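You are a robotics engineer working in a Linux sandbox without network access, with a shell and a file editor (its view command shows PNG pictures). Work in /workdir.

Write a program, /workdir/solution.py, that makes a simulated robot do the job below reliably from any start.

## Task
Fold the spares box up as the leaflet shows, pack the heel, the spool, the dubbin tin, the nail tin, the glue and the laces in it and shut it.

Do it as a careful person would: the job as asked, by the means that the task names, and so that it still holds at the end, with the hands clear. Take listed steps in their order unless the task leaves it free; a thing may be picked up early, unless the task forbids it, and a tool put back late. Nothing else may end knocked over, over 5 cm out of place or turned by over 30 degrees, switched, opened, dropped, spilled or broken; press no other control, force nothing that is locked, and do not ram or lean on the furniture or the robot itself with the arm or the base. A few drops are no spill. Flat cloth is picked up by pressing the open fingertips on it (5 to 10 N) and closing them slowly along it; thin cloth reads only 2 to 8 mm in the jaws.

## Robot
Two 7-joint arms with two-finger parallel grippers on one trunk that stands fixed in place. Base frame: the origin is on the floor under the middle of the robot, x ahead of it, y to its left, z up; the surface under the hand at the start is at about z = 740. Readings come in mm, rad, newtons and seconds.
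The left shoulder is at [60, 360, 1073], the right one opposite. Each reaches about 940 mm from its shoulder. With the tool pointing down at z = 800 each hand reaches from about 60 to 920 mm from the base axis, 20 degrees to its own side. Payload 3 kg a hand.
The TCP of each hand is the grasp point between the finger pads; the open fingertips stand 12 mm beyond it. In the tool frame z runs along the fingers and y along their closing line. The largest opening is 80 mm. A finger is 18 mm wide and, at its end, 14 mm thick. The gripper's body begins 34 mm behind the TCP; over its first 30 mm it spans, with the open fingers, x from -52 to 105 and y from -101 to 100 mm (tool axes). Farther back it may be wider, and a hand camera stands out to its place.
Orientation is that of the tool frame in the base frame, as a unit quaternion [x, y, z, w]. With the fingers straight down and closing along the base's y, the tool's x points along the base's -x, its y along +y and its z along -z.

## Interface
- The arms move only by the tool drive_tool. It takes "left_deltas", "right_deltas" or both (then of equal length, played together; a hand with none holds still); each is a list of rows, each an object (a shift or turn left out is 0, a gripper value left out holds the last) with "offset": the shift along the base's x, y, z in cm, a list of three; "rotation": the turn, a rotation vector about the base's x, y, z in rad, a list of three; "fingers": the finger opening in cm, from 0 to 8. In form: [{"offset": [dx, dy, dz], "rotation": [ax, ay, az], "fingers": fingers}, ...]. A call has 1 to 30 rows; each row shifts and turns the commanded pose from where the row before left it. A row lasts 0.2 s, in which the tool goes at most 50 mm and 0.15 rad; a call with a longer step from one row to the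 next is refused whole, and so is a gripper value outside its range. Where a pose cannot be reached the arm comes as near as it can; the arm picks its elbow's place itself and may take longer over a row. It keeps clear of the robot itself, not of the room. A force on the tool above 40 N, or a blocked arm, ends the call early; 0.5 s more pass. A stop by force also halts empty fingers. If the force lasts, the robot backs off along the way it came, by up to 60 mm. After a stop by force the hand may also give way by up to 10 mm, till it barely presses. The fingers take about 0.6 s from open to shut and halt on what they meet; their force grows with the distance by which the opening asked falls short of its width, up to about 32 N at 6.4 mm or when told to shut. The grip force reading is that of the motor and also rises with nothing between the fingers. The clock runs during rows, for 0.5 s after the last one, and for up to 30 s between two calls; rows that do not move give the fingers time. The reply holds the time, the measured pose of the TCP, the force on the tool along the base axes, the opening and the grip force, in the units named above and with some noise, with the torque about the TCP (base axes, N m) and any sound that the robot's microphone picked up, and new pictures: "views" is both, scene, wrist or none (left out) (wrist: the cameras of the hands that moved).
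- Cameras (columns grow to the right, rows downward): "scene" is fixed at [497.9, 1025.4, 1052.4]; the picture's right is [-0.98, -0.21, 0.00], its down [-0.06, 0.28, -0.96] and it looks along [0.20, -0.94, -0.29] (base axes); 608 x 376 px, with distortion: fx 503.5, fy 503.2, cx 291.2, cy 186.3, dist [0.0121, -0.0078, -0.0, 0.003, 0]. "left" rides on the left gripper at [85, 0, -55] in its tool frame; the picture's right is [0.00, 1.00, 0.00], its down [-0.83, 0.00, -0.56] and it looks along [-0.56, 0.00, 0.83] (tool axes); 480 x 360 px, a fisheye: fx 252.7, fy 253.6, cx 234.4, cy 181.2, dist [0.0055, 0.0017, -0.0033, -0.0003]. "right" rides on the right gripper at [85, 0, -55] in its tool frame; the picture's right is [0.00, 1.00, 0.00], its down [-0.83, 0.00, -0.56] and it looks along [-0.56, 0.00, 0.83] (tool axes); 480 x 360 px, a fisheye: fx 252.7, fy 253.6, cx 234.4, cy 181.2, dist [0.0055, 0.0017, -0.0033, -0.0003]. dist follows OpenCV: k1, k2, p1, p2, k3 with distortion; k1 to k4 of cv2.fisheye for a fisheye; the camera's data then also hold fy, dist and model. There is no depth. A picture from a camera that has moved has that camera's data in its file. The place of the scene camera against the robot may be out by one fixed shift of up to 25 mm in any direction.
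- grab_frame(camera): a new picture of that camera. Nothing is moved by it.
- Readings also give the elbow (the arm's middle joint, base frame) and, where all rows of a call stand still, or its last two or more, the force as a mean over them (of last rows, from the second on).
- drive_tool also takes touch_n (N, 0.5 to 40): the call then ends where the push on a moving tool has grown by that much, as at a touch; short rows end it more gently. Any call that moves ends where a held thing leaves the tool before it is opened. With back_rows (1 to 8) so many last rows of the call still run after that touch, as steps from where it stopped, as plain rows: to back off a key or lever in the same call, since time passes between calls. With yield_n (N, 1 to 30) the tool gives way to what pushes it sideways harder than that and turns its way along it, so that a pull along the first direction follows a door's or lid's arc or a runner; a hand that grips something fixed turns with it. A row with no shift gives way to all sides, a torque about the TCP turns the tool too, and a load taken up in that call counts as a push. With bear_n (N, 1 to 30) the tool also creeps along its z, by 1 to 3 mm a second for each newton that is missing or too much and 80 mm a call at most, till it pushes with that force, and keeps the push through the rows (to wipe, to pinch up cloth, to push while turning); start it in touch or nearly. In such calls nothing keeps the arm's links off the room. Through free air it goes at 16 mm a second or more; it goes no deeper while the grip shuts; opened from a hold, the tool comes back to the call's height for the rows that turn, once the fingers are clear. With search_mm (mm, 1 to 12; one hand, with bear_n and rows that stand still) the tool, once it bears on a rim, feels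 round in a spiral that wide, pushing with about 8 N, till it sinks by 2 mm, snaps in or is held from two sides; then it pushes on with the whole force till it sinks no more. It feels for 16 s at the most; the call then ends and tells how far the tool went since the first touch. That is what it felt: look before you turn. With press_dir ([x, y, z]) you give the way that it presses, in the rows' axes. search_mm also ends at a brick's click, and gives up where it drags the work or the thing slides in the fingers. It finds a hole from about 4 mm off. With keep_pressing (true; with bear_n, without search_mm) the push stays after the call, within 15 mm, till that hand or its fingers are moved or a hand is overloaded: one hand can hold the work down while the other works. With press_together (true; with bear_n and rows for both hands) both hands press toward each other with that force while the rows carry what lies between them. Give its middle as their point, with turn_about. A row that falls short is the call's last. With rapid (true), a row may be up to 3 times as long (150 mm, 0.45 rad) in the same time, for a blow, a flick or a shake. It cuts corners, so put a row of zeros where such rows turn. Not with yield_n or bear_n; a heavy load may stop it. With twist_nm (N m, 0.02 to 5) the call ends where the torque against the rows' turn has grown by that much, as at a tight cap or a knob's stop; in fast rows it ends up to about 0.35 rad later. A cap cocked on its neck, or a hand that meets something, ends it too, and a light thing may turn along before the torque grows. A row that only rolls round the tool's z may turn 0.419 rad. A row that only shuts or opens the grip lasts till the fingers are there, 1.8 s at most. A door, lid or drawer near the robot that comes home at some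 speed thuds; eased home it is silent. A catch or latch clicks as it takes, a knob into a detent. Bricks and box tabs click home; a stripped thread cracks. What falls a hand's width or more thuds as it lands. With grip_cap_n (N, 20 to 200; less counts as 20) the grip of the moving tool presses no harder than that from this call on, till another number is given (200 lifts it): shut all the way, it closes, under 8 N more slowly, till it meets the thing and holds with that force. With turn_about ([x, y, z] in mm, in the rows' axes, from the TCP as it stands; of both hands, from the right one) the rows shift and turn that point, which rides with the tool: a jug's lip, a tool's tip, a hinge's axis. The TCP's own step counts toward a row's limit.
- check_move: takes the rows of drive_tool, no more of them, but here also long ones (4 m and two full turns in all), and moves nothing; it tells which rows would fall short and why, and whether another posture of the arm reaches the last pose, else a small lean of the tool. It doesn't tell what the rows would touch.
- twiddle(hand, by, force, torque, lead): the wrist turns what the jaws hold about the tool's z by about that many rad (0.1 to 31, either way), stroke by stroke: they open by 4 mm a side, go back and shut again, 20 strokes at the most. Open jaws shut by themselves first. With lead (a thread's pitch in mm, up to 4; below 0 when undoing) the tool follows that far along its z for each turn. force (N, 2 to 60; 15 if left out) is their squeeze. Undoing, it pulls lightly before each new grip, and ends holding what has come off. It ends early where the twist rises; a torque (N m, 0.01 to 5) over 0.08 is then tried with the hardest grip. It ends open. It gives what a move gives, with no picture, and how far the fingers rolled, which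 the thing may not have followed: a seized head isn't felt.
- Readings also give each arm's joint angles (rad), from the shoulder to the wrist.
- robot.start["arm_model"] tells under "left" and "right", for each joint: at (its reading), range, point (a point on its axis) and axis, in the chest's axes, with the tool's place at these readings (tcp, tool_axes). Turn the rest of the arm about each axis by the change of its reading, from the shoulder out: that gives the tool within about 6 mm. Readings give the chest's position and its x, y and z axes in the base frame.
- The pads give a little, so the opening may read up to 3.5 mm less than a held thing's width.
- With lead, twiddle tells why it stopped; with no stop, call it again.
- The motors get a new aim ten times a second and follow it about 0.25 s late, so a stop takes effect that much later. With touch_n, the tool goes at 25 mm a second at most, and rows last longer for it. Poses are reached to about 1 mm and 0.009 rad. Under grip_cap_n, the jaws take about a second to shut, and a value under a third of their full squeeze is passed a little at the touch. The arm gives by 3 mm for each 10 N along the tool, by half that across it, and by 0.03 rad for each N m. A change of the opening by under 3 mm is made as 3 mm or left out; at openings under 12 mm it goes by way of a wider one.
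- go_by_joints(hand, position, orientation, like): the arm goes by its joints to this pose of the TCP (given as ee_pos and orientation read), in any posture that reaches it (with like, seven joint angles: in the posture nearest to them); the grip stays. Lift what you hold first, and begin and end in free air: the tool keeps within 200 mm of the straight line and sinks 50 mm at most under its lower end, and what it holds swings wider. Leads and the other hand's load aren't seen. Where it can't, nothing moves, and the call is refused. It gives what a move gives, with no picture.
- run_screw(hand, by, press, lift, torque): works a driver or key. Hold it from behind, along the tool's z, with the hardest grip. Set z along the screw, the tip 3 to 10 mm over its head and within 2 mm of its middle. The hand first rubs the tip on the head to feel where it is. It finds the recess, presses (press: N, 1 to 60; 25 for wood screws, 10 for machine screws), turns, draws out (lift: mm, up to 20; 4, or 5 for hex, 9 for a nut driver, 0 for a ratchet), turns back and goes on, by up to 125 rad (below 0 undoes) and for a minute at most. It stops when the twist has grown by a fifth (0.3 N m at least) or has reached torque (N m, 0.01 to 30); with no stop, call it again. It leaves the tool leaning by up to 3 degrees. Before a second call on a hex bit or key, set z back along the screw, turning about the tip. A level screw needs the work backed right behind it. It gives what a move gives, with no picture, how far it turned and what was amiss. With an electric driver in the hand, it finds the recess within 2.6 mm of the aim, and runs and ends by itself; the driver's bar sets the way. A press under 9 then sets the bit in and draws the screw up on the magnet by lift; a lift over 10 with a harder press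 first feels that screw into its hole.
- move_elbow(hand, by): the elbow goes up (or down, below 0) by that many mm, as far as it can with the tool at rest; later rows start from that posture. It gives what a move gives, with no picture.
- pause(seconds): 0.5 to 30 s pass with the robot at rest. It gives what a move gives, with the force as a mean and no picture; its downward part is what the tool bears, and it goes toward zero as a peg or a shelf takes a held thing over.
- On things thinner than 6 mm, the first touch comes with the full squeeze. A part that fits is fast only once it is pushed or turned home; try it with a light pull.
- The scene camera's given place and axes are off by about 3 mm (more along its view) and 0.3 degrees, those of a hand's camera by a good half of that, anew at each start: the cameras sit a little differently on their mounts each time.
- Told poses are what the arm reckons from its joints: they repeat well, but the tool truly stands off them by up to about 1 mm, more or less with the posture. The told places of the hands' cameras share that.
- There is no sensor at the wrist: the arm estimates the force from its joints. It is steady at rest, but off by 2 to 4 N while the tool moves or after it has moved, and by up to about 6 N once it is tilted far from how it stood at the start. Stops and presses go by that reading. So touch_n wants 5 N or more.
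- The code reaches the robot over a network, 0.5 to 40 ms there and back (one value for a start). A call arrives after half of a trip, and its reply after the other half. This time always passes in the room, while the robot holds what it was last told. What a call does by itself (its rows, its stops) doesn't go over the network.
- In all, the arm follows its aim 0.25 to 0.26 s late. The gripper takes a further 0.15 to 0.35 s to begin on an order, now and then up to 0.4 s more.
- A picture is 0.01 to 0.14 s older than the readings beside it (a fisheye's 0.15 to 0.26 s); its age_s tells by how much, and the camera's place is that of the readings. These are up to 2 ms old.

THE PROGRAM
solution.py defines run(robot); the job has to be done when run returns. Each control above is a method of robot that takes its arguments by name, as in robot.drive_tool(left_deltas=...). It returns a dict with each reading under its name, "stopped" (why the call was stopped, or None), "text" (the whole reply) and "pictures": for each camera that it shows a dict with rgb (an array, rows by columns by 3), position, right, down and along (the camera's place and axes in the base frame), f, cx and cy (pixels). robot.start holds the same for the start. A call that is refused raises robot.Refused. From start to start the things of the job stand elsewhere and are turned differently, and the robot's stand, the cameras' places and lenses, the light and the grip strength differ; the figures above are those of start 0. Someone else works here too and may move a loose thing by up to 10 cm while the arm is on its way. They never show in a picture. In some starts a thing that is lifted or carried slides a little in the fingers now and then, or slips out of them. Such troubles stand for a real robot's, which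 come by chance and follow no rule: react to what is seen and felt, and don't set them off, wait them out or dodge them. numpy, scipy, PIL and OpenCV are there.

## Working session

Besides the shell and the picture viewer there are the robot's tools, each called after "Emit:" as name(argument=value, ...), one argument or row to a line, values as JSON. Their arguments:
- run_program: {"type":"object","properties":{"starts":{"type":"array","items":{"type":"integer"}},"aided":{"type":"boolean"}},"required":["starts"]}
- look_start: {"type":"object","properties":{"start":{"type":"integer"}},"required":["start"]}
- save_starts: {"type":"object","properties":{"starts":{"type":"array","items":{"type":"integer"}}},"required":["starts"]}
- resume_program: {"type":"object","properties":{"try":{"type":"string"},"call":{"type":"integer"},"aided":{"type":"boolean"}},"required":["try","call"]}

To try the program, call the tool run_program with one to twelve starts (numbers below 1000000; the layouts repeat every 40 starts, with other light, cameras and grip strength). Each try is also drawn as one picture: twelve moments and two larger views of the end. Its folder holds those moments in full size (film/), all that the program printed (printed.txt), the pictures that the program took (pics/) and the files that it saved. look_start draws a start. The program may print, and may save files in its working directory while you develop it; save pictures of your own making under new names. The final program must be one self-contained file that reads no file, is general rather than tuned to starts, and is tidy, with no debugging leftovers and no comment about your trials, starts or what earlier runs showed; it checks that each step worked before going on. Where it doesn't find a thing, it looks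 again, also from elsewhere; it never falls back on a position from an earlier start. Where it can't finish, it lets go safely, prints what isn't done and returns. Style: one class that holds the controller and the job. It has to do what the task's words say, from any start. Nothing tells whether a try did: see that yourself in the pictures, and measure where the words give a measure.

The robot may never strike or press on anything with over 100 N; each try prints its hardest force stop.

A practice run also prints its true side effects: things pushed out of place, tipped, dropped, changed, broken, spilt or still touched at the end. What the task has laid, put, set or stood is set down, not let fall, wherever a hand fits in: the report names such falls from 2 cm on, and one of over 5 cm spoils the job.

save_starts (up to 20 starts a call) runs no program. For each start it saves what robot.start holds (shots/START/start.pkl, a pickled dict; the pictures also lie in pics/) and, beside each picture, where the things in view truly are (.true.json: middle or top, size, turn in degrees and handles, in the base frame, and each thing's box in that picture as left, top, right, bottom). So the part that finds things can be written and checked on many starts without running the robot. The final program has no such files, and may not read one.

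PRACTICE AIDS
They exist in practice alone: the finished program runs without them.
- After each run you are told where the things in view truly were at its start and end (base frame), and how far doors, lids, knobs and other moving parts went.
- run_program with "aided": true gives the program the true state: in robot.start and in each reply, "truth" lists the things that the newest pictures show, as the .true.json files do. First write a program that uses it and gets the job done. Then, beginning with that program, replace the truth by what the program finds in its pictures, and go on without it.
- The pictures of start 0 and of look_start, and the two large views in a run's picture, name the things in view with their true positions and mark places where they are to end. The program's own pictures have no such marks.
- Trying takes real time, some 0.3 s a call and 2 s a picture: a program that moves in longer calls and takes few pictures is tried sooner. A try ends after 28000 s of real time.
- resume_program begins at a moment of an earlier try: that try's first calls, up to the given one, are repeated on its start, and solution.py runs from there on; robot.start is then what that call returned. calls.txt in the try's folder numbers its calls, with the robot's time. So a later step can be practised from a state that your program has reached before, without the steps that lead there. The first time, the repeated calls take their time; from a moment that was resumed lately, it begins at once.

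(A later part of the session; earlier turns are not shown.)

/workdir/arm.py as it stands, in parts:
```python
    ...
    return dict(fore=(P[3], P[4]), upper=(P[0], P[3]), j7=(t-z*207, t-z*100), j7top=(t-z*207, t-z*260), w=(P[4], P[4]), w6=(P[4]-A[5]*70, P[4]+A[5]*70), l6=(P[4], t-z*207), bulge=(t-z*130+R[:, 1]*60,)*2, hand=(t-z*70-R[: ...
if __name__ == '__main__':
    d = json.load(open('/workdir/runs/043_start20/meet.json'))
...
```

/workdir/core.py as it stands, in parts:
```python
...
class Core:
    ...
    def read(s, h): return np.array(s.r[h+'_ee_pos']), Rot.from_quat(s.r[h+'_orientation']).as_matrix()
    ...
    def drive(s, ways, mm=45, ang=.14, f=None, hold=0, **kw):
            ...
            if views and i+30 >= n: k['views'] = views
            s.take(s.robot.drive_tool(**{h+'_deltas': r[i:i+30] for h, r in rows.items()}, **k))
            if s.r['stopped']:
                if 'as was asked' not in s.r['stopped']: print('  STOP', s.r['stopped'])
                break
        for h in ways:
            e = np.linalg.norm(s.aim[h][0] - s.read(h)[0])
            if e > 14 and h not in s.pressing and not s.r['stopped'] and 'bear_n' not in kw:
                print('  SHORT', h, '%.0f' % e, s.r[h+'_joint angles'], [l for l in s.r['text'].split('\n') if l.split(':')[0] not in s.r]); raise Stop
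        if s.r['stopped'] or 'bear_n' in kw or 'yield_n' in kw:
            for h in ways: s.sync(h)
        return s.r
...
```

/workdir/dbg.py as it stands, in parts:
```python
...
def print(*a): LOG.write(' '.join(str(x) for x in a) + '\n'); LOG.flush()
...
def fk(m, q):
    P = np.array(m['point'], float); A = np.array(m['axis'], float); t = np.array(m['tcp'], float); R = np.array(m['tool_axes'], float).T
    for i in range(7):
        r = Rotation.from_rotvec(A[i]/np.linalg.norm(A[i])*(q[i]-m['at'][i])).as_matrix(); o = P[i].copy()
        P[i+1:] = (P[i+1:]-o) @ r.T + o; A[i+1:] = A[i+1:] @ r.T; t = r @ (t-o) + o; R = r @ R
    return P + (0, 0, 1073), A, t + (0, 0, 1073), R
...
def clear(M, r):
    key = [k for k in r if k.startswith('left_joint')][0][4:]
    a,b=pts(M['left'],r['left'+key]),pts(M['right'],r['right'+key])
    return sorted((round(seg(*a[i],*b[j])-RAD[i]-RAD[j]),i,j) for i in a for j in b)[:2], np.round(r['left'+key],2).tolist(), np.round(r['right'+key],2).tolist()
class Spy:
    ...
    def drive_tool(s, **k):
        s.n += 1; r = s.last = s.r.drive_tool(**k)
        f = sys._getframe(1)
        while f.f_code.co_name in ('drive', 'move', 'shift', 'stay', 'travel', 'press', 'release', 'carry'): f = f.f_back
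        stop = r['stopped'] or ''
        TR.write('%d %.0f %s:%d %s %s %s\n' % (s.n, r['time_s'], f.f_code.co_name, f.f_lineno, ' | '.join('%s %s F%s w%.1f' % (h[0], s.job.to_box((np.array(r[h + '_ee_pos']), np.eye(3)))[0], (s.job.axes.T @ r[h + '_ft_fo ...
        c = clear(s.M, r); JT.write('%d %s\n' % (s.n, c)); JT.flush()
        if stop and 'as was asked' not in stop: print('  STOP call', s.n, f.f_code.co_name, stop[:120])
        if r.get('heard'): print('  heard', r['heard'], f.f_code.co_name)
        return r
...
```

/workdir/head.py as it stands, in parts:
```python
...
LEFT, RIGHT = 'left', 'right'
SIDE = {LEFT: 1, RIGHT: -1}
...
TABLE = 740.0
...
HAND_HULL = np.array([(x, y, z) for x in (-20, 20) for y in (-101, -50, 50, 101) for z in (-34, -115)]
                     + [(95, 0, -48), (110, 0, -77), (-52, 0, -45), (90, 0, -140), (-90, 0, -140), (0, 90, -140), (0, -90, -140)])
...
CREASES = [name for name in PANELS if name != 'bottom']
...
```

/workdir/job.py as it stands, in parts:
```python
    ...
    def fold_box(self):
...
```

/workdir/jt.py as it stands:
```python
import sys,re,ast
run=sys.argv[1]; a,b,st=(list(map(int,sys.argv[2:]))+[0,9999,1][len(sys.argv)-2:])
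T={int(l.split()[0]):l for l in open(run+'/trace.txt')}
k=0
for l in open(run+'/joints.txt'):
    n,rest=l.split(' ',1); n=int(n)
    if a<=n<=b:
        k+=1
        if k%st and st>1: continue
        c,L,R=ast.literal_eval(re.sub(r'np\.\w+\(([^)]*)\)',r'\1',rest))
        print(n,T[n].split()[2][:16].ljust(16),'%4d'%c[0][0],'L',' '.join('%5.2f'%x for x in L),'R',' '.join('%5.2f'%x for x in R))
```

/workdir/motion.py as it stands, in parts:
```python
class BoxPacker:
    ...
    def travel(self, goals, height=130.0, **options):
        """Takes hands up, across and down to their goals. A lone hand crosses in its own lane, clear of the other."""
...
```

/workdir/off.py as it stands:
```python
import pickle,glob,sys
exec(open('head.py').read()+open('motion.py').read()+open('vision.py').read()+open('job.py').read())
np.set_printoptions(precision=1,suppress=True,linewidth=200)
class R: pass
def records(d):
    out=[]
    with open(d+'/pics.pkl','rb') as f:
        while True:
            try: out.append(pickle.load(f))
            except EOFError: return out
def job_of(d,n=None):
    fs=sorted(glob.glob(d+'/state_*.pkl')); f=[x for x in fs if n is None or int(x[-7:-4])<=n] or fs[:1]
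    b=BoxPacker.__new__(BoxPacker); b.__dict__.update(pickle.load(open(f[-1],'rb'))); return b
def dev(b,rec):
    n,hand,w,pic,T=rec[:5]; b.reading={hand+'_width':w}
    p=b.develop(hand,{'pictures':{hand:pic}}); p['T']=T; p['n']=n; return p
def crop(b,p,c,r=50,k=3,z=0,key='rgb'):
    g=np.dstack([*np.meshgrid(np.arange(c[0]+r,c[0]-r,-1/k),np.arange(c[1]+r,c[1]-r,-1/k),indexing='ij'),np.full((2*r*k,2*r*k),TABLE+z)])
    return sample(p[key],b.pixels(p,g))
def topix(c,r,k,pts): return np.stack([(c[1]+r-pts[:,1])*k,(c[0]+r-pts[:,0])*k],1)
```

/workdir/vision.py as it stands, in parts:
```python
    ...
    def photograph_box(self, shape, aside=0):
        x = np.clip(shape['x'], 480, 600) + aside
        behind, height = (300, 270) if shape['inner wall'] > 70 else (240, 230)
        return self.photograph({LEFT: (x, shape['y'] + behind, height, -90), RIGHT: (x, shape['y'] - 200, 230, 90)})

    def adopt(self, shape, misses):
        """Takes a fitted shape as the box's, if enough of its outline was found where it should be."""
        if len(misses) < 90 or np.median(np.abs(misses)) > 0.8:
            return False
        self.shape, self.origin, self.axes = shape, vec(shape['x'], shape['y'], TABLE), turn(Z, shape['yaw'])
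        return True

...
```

View /workdir/runs/060_start0/film.png

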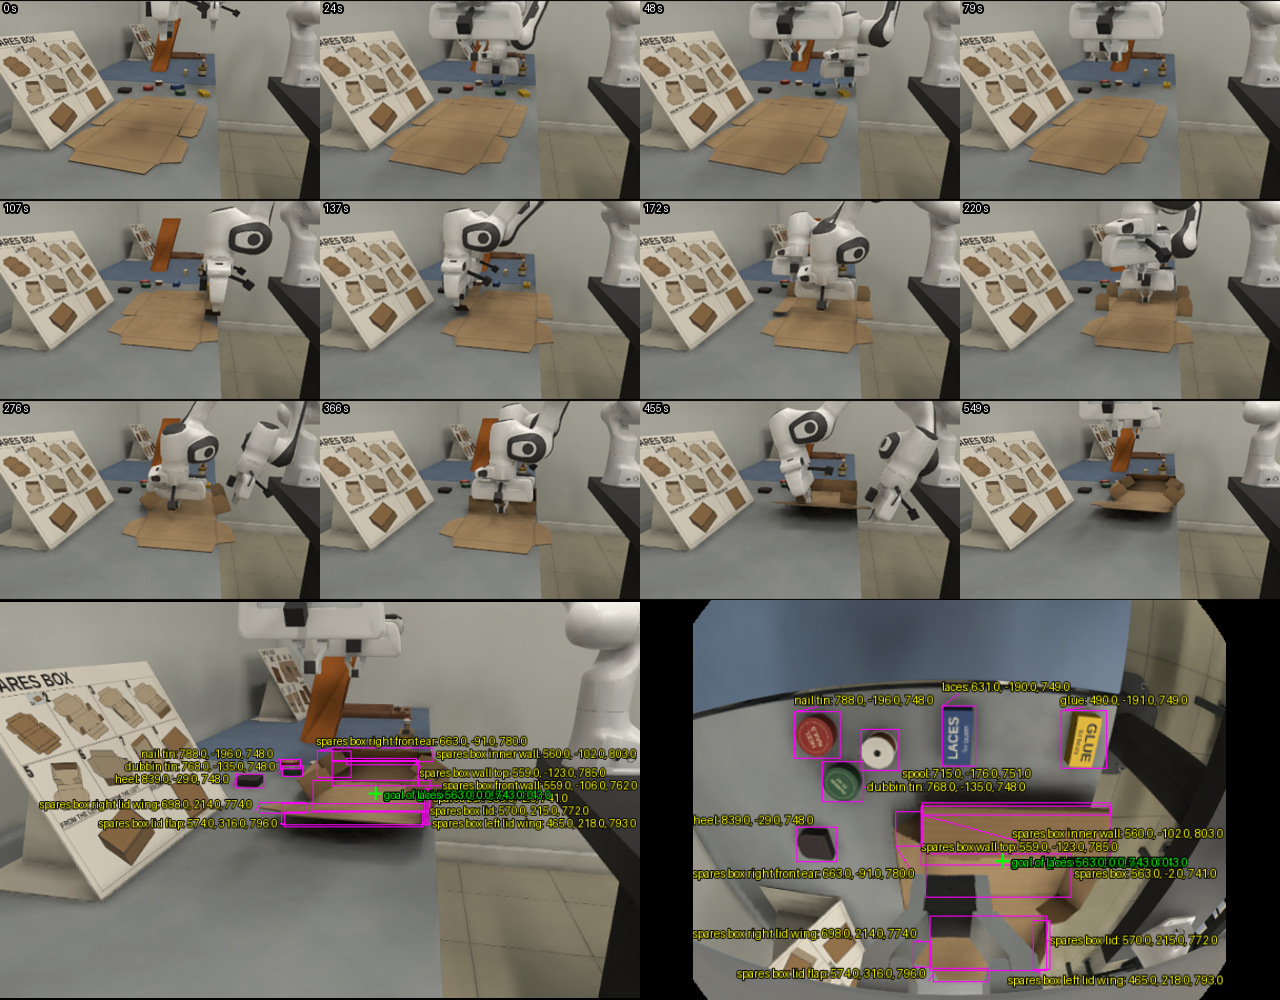

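```bash
cd /workdir && for s in 060_start0 060_start22; do echo $s; python3 jt.py runs/$s | grep photograph | awk '$3<300' | tail -n 16 | cut -c1-4,22-; done; python3 jt.py runs/060_start22 225 227;  python3 jt.py runs/060_start0 225 233; cat x2.py | head -30
```

```text
060_start0
4 ph61 L -0.08  0.13 -0.12  2.18  0.02  0.83 -1.78 R  0.54  0.44  0.09  1.73 -0.04  0.98 -0.92
59 p260 L -0.08  0.13 -0.11  2.18  0.02  0.83 -1.78 R  0.43  0.45  0.22  1.72 -0.12  0.98 -0.88
73 p255 L  0.31  0.11 -0.29  2.22  0.04  0.82 -1.58 R  0.40  0.28  0.06  1.97 -0.03  0.90 -1.09
89 p261 L  0.26 -0.00 -0.23  2.36 -0.00  0.79 -1.55 R  0.44  0.18  0.06  2.11 -0.01  0.85 -1.07
106  122 L  0.30  0.52  0.09  2.22  0.82  0.38 -1.96 R  0.05  0.27  0.38  2.22 -0.16  0.67 -0.24
107  269 L  0.19  0.00 -0.17  2.35  0.00  0.80 -1.56 R  0.02  0.21  0.49  2.11 -0.13  0.85 -0.98
124  194 L  0.55  0.16 -0.52  2.39  0.16  0.62 -0.89 R  0.22  0.82  0.47  1.88 -0.12  0.32 -0.93
125  272 L  0.53  0.00 -0.51  2.35  0.01  0.80 -1.56 R -0.03  0.21  0.54  2.11 -0.14  0.86 -0.98
138  170 L  0.55  0.44 -0.55  2.01  0.34  0.78 -0.99 R  0.26  0.84  0.49  1.87 -0.19  0.31 -0.84
139  271 L  0.56  0.01 -0.54  2.34  0.02  0.79 -1.56 R -0.07  0.22  0.58  2.10 -0.16  0.86 -0.96
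152  158 L  0.53  0.57 -0.17  2.12  0.96  0.51 -2.03 R  0.82  0.05 -0.30  2.52  0.04  0.58 -0.30
153  257 L  0.47  0.00 -0.45  2.35  0.00  0.79 -1.56 R  0.75  0.19 -0.27  2.11  0.07  0.85 -1.12
171   84 L  0.29  0.56  0.08  2.14  0.78  0.40 -1.90 R  0.83  0.35 -0.38  2.15  0.63  0.64  1.51
172  257 L  0.20  0.02 -0.18  2.32  0.01  0.80 -1.56 R  0.68  0.20 -0.20  2.09  0.05  0.86 -1.11
173  257 L  0.20  0.02 -0.18  2.32  0.01  0.80 -1.56 R  0.68  0.20 -0.20  2.09  0.05  0.86 -1.11
205  108 L  0.43  0.50 -0.10  2.27  0.14  0.38 -1.38 R  0.14  0.33  0.36  2.13 -0.17  0.72  0.63
060_start22
91 p256 L -0.61 -0.28  0.64  2.61  0.24  0.78 -1.74 R  0.42  0.01  0.16  2.35  0.00  0.79 -0.99
107  254 L -0.74 -0.31  0.77  2.61  0.31  0.79 -1.79 R  0.16  0.00  0.43  2.35 -0.01  0.79 -0.99
124  196 L -0.54 -0.23  0.62  2.81  0.28  0.53 -0.92 R  0.35  0.64  0.45  2.23  0.08  0.10 -0.98
125  261 L -0.39 -0.25  0.42  2.62  0.15  0.76 -1.66 R  0.01 -0.00  0.56  2.36  0.00  0.79 -1.00
138  172 L -0.18  0.07  0.18  2.49 -0.02  0.58 -0.73 R  0.40  0.66  0.44  2.20 -0.08  0.10 -0.78
139  267 L -0.09 -0.23  0.11  2.62  0.04  0.76 -1.57 R -0.06 -0.01  0.63  2.36  0.01  0.79 -1.01
152  159 L  0.13  0.39  0.37  2.51  1.06  0.20 -2.10 R  1.42 -0.29 -0.84  2.81 -0.40  0.56  0.12
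153  267 L -0.11 -0.23  0.13  2.61  0.03  0.76 -1.58 R  1.73 -0.00 -1.15  2.35 -0.00  0.78 -1.00
171  104 L -0.26  0.47  0.68  2.57  0.48  0.05 -1.64 R  1.82  0.27 -1.20  2.48  0.90  0.62  1.38
172  251 L -0.70 -0.30  0.74  2.60  0.29  0.79 -1.76 R  2.42  0.02 -1.84  2.36  0.02  0.79 -1.01
173  251 L -0.70 -0.30  0.74  2.60  0.29  0.79 -1.76 R  2.42  0.02 -1.84  2.36  0.02  0.79 -1.01
206  124 L -0.24  0.35  0.48  2.63 -0.70  0.26 -0.65 R  2.03  0.41 -1.36  2.44  0.64  0.72  0.15
223  278 L -0.56 -0.38  0.70  2.55  0.30  0.92 -1.67 R  2.50  0.26 -2.13  2.51  0.30  0.80 -1.43
232  274 L -0.58 -0.38  0.72  2.55  0.32  0.92 -1.67 R  2.42  0.30 -2.05  2.51  0.38  0.82 -1.49
241  271 L -0.58 -0.39  0.72  2.55  0.32  0.92 -1.67 R  2.40  0.32 -2.03  2.51  0.39  0.82 -1.49
250  271 L -0.58 -0.39  0.71  2.55  0.32  0.92 -1.67 R  2.41  0.31 -2.04  2.51  0.38  0.82 -1.49
226 fold_tuck:1056    139 L -0.56 -0.38  0.70  2.55  0.30  0.92 -1.67 R  2.43  0.87 -1.09  2.15  0.65  0.55  0.94
225 fold_tuck:1056    100 L  0.25 -0.05 -0.12  2.30 -0.01  0.90 -1.44 R  0.89  0.87  0.27  1.66 -1.04  0.68  1.91
226 fold_tuck:1057     94 L  0.25 -0.05 -0.12  2.30 -0.01  0.90 -1.44 R  0.87  0.90  0.26  1.62 -1.03  0.68  1.87
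227 fold_tuck:1058     58 L  0.50  0.66 -0.27  1.84  0.29  1.03  0.04 R  0.87  0.90  0.26  1.62 -1.03  0.67  1.87
228 fold_tuck:1059     37 L  0.48  0.74 -0.25  1.82  0.31  0.97  0.03 R  0.87  0.90  0.26  1.62 -1.03  0.67  1.87
229 fold_tuck:1060     36 L  0.48  0.75 -0.25  1.82  0.31  0.96  0.03 R  0.87  0.90  0.26  1.62 -1.03  0.67  1.87
230 fold_tuck:1061      5 L  0.48  0.75 -0.25  1.81  0.31  0.96  0.03 R  0.74  0.91  0.37  1.56 -0.91  0.73  1.66
231 fold_tuck:1062      0 L  0.48  0.75 -0.25  1.81  0.31  0.96  0.03 R  0.69  1.02  0.39  1.43 -0.84  0.74  1.52
232 fold_tuck:1063      9 L  0.48  0.75 -0.25  1.81  0.31  0.96  0.03 R  0.77  0.90  0.34  1.58 -0.92  0.70  1.70
233 fold_tuck:1064    -18 L  0.48  0.75 -0.25  1.81  0.31  0.96  0.03 R  0.73  0.75  0.42  1.66 -0.87  0.78  1.66

def fk(m, q):
    P = np.array(m['point'], float); A = np.array(m['axis'], float); t = np.array(m['tcp'], float); R = np.array(m['tool_axes'], float).T
    for i in range(7):
        r = Rotation.from_rotvec(A[i]/np.linalg.norm(A[i])*(q[i]-m['at'][i])).as_matrix(); o = P[i].copy()
        P[i+1:] = (P[i+1:]-o) @ r.T + o; A[i+1:] = A[i+1:] @ r.T; t = r @ (t-o) + o; R = r @ R
    return P + (0, 0, 1073), A, t + (0, 0, 1073), R
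def seg(a, b, c, d):
    s = np.linspace(0, 1, 15)[:, None]; X = a+(b-a)*s; Y = c+(d-c)*s
    return np.linalg.norm(X[:, None]-Y[None], axis=2).min()
def pts(m, q):
    P,A,t,R=fk(m,q); z=R[:,2]; x=R[:,0]; y=R[:,1]
    return dict(fore=(P[3],P[4]), j7=(t-z*250,t-z*110), w6=(P[4]-A[5]*60,P[4]+A[5]*60), l6=(P[4],t-z*207), bulge=(t-z*135+y*55,)*2, hand=(t-z*70-y*75,t-z*70+y*75), cam=(t-z*62+x*92,)*2)
RAD=dict(fore=60,j7=48,w6=55,l6=55,bulge=35,hand=35,cam=22)
def clear(M, r):
    key = [k for k in r if k.startswith('left_joint')][0][4:]
    a,b=pts(M['left'],r['left'+key]),pts(M['right'],r['right'+key])
    return sorted((round(seg(*a[i],*b[j])-RAD[i]-RAD[j]),i,j) for i in a for j in b)[:2], np.round(r['left'+key],2).tolist(), np.round(r['right'+key],2).tolist()
def run(robot):
    spy = Spy(robot); s = spy.job = Debug(spy); M = robot.start['arm_model']
    def chk(*poses):
        last = s.aim[RIGHT]; rows = []
        for row in s.cut_up({RIGHT: poses}, 20, 0.14):
            p, a, _ = row[RIGHT]; rows.append({'offset': list((p - last[0]) / 10), 'rotation': list(Rotation.from_matrix(a @ last[1].T).as_rotvec())}); last = p, a
        return len(rows), robot.check_move(right_deltas=rows[:30])['text'][:260].replace('\n', ' ')
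    try:
        for X in (567, 530):
            s.origin = vec(X, 114, TABLE)
            s.travel({RIGHT: (vec(0, -220, 150), posture(45))}, jaws=0); s.travel({LEFT: (vec(0, 86, 18), posture(-90))}, jaws=0)
            s.travel({RIGHT: (vec(-120, -83, 80), posture(90, 20, -U))}, height=90, jaws=0); print(X, clear(M, s.reading))
```

```bash
cd /workdir && cat mock.py ed.py
```

```text
# reach of every step at a given work place (no physics)
exec(open('off.py').read())
SH={LEFT:vec(60,360,1073),RIGHT:vec(60,-360,1073)}
def wrist(hand,p,a):
    d=p-210*a[:,2]-SH[hand]; ax=d@a[:,2]; return np.hypot(ax,np.linalg.norm(d-ax*a[:,2])-88)
class Mock:
    Refused=KeyError
    def __init__(s):
        s.p={LEFT:(vec(600,327,1007),posture(0)),RIGHT:(vec(478,-200,1000),posture(0))}; s.w={LEFT:80,RIGHT:80}; s.start=s.reply(); s.far={}; s.xmax={}; s.rows=0
    def reply(s):
        r={'stopped':None}
        for h in SIDE: r.update({h+'_ee_pos':s.p[h][0],h+'_orientation':Rotation.from_matrix(s.p[h][1]).as_quat(),h+'_ft_force':np.zeros(3),h+'_width':max(s.w[h],9)})
        return r
    def drive_tool(s,**k):
        for h in SIDE:
            for d in k.get(h+'_deltas',[]):
                s.p[h]=s.p[h][0]+10*np.array(d['offset']),Rotation.from_rotvec(d['rotation']).as_matrix()@s.p[h][1]
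                if 'fingers' in d: s.w[h]=d['fingers']*10
                key=(s.what,h[0]); s.far[key]=max(s.far.get(key,0),wrist(h,*s.p[h]))
                hull=s.p[h][0]+np.vstack([HAND_HULL,[(9,11,12),(-9,11,12),(9,-11,12),(-9,-11,12)]])@s.p[h][1].T
                s.xmax[key]=max(s.xmax.get(key,0),(hull[:,0]-0.5*(hull[:,2]-TABLE)).max())
        return s.reply()
class M(BoxPacker):
    def locate(s,e):
        s.robot.what='look'; s.shape.update(e); s.photograph_box(s.shape); s.adopt(s.shape,np.zeros(100))
    def develop(s,*a): pass
    def clear_work_area(s,*a): pass
    def clamp_ears(s,on):
        s.travel({h:on(h,0,2) for h in SIDE}); return {h:0*Z for h in SIDE},2
    def step(s,what,action,expected,done):
        s.robot.what=what; action(); s.locate(expected)
Mock.grab_frame=lambda s,**k:None
for edge,leaf,x in eval(sys.argv[1]):
    r=Mock(); b=M(r); b.table_edge=edge; b.leaflet=np.array([(leaf,400),(leaf,0)],np.float32); b.adopt(dict(dict.fromkeys(CREASES,0.),x=x,y=150,yaw=0),np.zeros(100))
    b.fold_box(); b.step('shut',b.shut,{},0)
    print(edge,leaf,b.origin,{k[0]+' '+k[1]:int(v) for k,v in r.far.items() if v>675},'LEAF',{k[0]+' '+k[1]:int(leaf-v) for k,v in r.xmax.items() if leaf-v<40})
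def sub(f,*pairs):
    s=open(f).read()
    for a,b in pairs:
        assert s.count(a)==1,(f,a,s.count(a)); s=s.replace(a,b)
    open(f,'w').write(s)
```

```bash
cd /workdir && mkdir -p old60 && cp head.py motion.py vision.py job.py dbg.py old60/ && cat > kin.py <<'E'
# offline stand-in for the arms: least-norm differential IK, clearance model, leaflet margin (no physics)
import sys, json, pickle, numpy as np
src = sys.argv[2] if len(sys.argv) > 2 else '.'
exec(''.join(open(f'{src}/{f}.py').read() for f in ('head', 'motion', 'vision', 'job')))
import arm
np.set_printoptions(precision=2, suppress=True, linewidth=200)
RANGE = np.array(arm.M['left']['range'])
def ik(h, q, p, a, its=8):
    for _ in range(its):
        P, A, t, R = arm.fk(h, q)
        e = np.r_[(p - t) / 1000, Rotation.from_matrix(a @ R.T).as_rotvec()]
        if np.abs(e).max() < 2e-4: break
        J = np.vstack([np.cross(A, t - P).T / 1000, A.T]); free = np.ones(7)
        for _ in range(3):
            Jf = J * free; d = Jf.T @ np.linalg.solve(Jf @ Jf.T + 1e-5 * np.eye(6), e)
            d *= min(1, 0.3 / (np.abs(d).max() + 1e-9))
            bad = (q + d < RANGE[:, 0]) | (q + d > RANGE[:, 1])
            if not bad.any(): break
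            free[bad] = 0
        q = np.clip(q + d, *RANGE.T)
    return q, np.linalg.norm(arm.fk(h, q)[2] - p)
class Mock:
    Refused = KeyError
    def __init__(s):
        s.q = {LEFT: np.array([0.086, 0.047, -0.024, 2.185, 0.002, 0.911, 0.059]), RIGHT: np.array([0.25, -0.206, 0.119, 2.492, 0.031, 0.853, 0.346])}
        s.p = {h: arm.fk(h, s.q[h])[2:] for h in SIDE}; s.w = {LEFT: 80, RIGHT: 80}; s.log = {}; s.start = s.reply(); s.what = ''; s.calls = []
    def reply(s):
        r = {'stopped': None, 'heard': 'click'}
        for h in SIDE: r.update({h + '_ee_pos': s.p[h][0], h + '_orientation': Rotation.from_matrix(s.p[h][1]).as_quat(), h + '_ft_force': np.zeros(3), h + '_width': max(s.w[h], 9), h + '_joint angles': list(s.q[h])})
        return r
    def go_by_joints(s, hand, position, orientation, like):
        q = np.array(like, float)
        for _ in range(6): q, _ = ik(hand, q, *s.p[hand])
        s.q[hand] = q; return s.reply()
    def grab_frame(s, **k): pass
    def note(s, key, value, extra=''):
        f = sys._getframe(2)
        while f.f_code.co_name in ('drive', 'move', 'shift', 'stay', 'travel', 'press', 'release', 'carry'): f = f.f_back
        d = s.log.setdefault(s.what, {})
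        if value < d.get(key, (1e9,))[0]: d[key] = value, '%s:%d %s' % (f.f_code.co_name, f.f_lineno, extra)
    def drive_tool(s, **k):
        hands = [h for h in SIDE if h + '_deltas' in k]
        for rows in zip(*(k[h + '_deltas'] for h in hands)):
            for h, d in zip(hands, rows):
                s.p[h] = s.p[h][0] + 10 * np.array(d['offset']), Rotation.from_rotvec(d['rotation']).as_matrix() @ s.p[h][1]
                if 'fingers' in d: s.w[h] = d['fingers'] * 10
                s.q[h], off = ik(h, s.q[h], *s.p[h]); s.note('short', -off, h)
                m = np.minimum(s.q[h] - RANGE[:, 0], RANGE[:, 1] - s.q[h]); s.note('limit', 100 * m.min(), '%s q%d' % (h, m.argmin() + 1))
                hull = s.p[h][0] + np.vstack([HAND_HULL, [(9, 11, 12), (-9, 11, 12), (9, -11, 12), (-9, -11, 12)]]) @ s.p[h][1].T
                s.note('leaf', s.leaf - (hull[:, 0] - 0.5 * (hull[:, 2] - TABLE)).max(), h)
                P = arm.fk(h, s.q[h])[0]; s.note('wristx', P[4, 0], h)
            c = arm.clear(s.q[LEFT], s.q[RIGHT])[0]; s.note('clear', c[0], '%s-%s' % c[1:])
        s.calls.append((s.what, s.q[LEFT].copy(), s.q[RIGHT].copy()))
        return s.reply()
class M(BoxPacker):
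    def locate(s, e, *a):
        s.robot.what = 'look'; s.shape.update(e); s.photograph_box(s.shape); s.adopt(s.shape, np.zeros(100))
        if VERBOSE: print('   L', s.robot.q[LEFT], 'R', s.robot.q[RIGHT])
    def develop(s, *a): pass
    def clear_work_area(s, *a): pass
    def clamp_ears(s, on, *a):
        s.travel({h: on(h, 0, 2) for h in SIDE}); return {h: 0 * Z for h in SIDE}, 2
    def step(s, what, action, expected, done, *a, **k):
        s.robot.what = what
        if VERBOSE: print(what)
        action(); s.locate(expected)
VERBOSE = len(sys.argv) > 3
if __name__ == '__main__':
  for edge, leaf, x in eval(sys.argv[1]):
    r = Mock(); r.leaf = leaf; b = M(r); b.table_edge = edge; b.leaflet = np.array([(leaf, 400), (leaf, 0)], np.float32); b.adopt(dict(dict.fromkeys(CREASES, 0.), x=x, y=200, yaw=0), np.zeros(100))
    b.fold_box(); b.step('shut', b.shut, {}, 0)
    print('==', edge, leaf, b.origin)
    for what, d in r.log.items():
        out = ['%s %.0f %s' % (k, *v) for k, v in d.items() if v[0] < dict(short=-2, limit=10, leaf=35, wristx=260, clear=22)[k]]
        if out: print('  ', what.ljust(22), ' | '.join(out))
E
time python3 kin.py "[(448,844,654)]" old60 v | cut -c1-170
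```

```text
   L [-0.08  0.12 -0.06  2.2   0.01  0.83 -1.73] R [ 0.36  0.42  0.26  1.78 -0.13  0.96 -0.9 ]
lift the near ears
   L [ 0.29  0.11 -0.27  2.22  0.04  0.82 -1.58] R [ 0.38  0.28  0.08  1.98 -0.03  0.89 -1.09]
lift the far ears
   L [ 0.39 -0.   -0.37  2.36 -0.    0.79 -1.55] R [ 0.46  0.18  0.04  2.11 -0.01  0.85 -1.07]
fold the front ears
   L [ 0.39 -0.   -0.37  2.36 -0.    0.79 -1.55] R [ 0.73  0.19 -0.24  2.11  0.06  0.85 -1.12]
fold the back ears
   L [ 0.94 -0.   -0.92  2.36 -0.    0.79 -1.55] R [ 0.72  0.18 -0.23  2.11  0.06  0.85 -1.11]
raise the far side
   L [ 1.06 -0.01 -1.04  2.36 -0.01  0.79 -1.55] R [ 0.71  0.18 -0.22  2.11  0.05  0.85 -1.11]
raise the near side
   L [ 1.03 -0.   -1.01  2.36 -0.01  0.79 -1.55] R [ 2.54 -0.42 -1.98  2.09 -0.49  0.93 -0.74]
raise the front wall
   L [ 0.78 -0.   -0.76  2.36 -0.    0.79 -1.55] R [ 2.46 -0.53 -1.87  2.08 -0.62  0.99 -0.66]
lock the front wall
   L [ 0.98 -0.12 -1.07  2.31 -0.14  0.9  -1.57] R [ 2.37 -1.27 -1.49  2.01 -1.26  1.52 -0.33]
loosen the lid
   L [ 0.93 -0.08 -0.81  2.3  -0.08  0.9  -1.4 ] R [ 2.07 -1.3  -1.43  2.16 -1.27  1.53 -0.47]
fold the near wing
   L [ 1.19 -0.12 -1.06  2.3  -0.13  0.9  -1.36] R [ 2.08 -1.39 -1.4   2.16 -1.33  1.61 -0.45]
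fold the far wing
   L [ 1.3  -0.14 -1.17  2.3  -0.17  0.9  -1.33] R [ 2.04 -1.07 -1.51  2.18 -1.11  1.34 -0.53]
fold the flap
   L [ 1.14 -0.11 -1.01  2.3  -0.11  0.9  -1.37] R [ 2.12 -1.58 -1.33  2.15 -1.45  1.77 -0.43]
raise the back wall
   L [ 1.2   0.02 -1.09  2.23  0.02  0.91 -1.47] R [ 2.15 -1.51 -1.37  2.08 -1.42  1.71 -0.47]
shut
   L [ 1.48  0.04 -1.37  2.23  0.05  0.91 -1.49] R [ 2.09 -1.   -1.57  2.11 -1.06  1.29 -0.59]
== 448 844 [583.   0. 740.]
   look                   short -223 photograph:526 right | limit 0 photograph:526 right q1 | clear -13 photograph:526 hand-hand
   lift the near ears     clear 0 peel_ears:903 hand-hand
   lift the far ears      clear 0 peel_ears:903 hand-hand
   fold the front ears    clear 5 fold_ears:921 w6-w6
   fold the back ears     clear -2 fold_ears:921 w6-w6
   raise the far side     clear 18 raise_side:942 w6-j7
   raise the near side    clear -8 raise_side:944 fore-bulge
   raise the front wall   short -110 raise_front:963 right | limit 1 raise_front:963 right q1
   lock the front wall    limit 0 close_sides:979 right q1 | clear -6 roll_front:996 j7-hand
   loosen the lid         limit 7 pinch_front:1017 right q1
   fold the near wing     short -163 fold_tuck:1056 right | limit 2 fold_tuck:1056 right q1 | clear -9 fold_tuck:1064 fore-j7
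   fold the far wing      short -205 fold_tuck:1059 right | limit 3 fold_tuck:1058 right q1 | leaf 18 fold_tuck:1056 left
   fold the flap          short -67 fold_tuck:1059 right | limit 4 fold_tuck:1058 right q1
   raise the back wall    limit 3 pinch_front:1021 right q2
   shut                   limit 0 shut:1082 right q2
real	0m5.447s
user	0m5.540s
sys	0m0.054s
```

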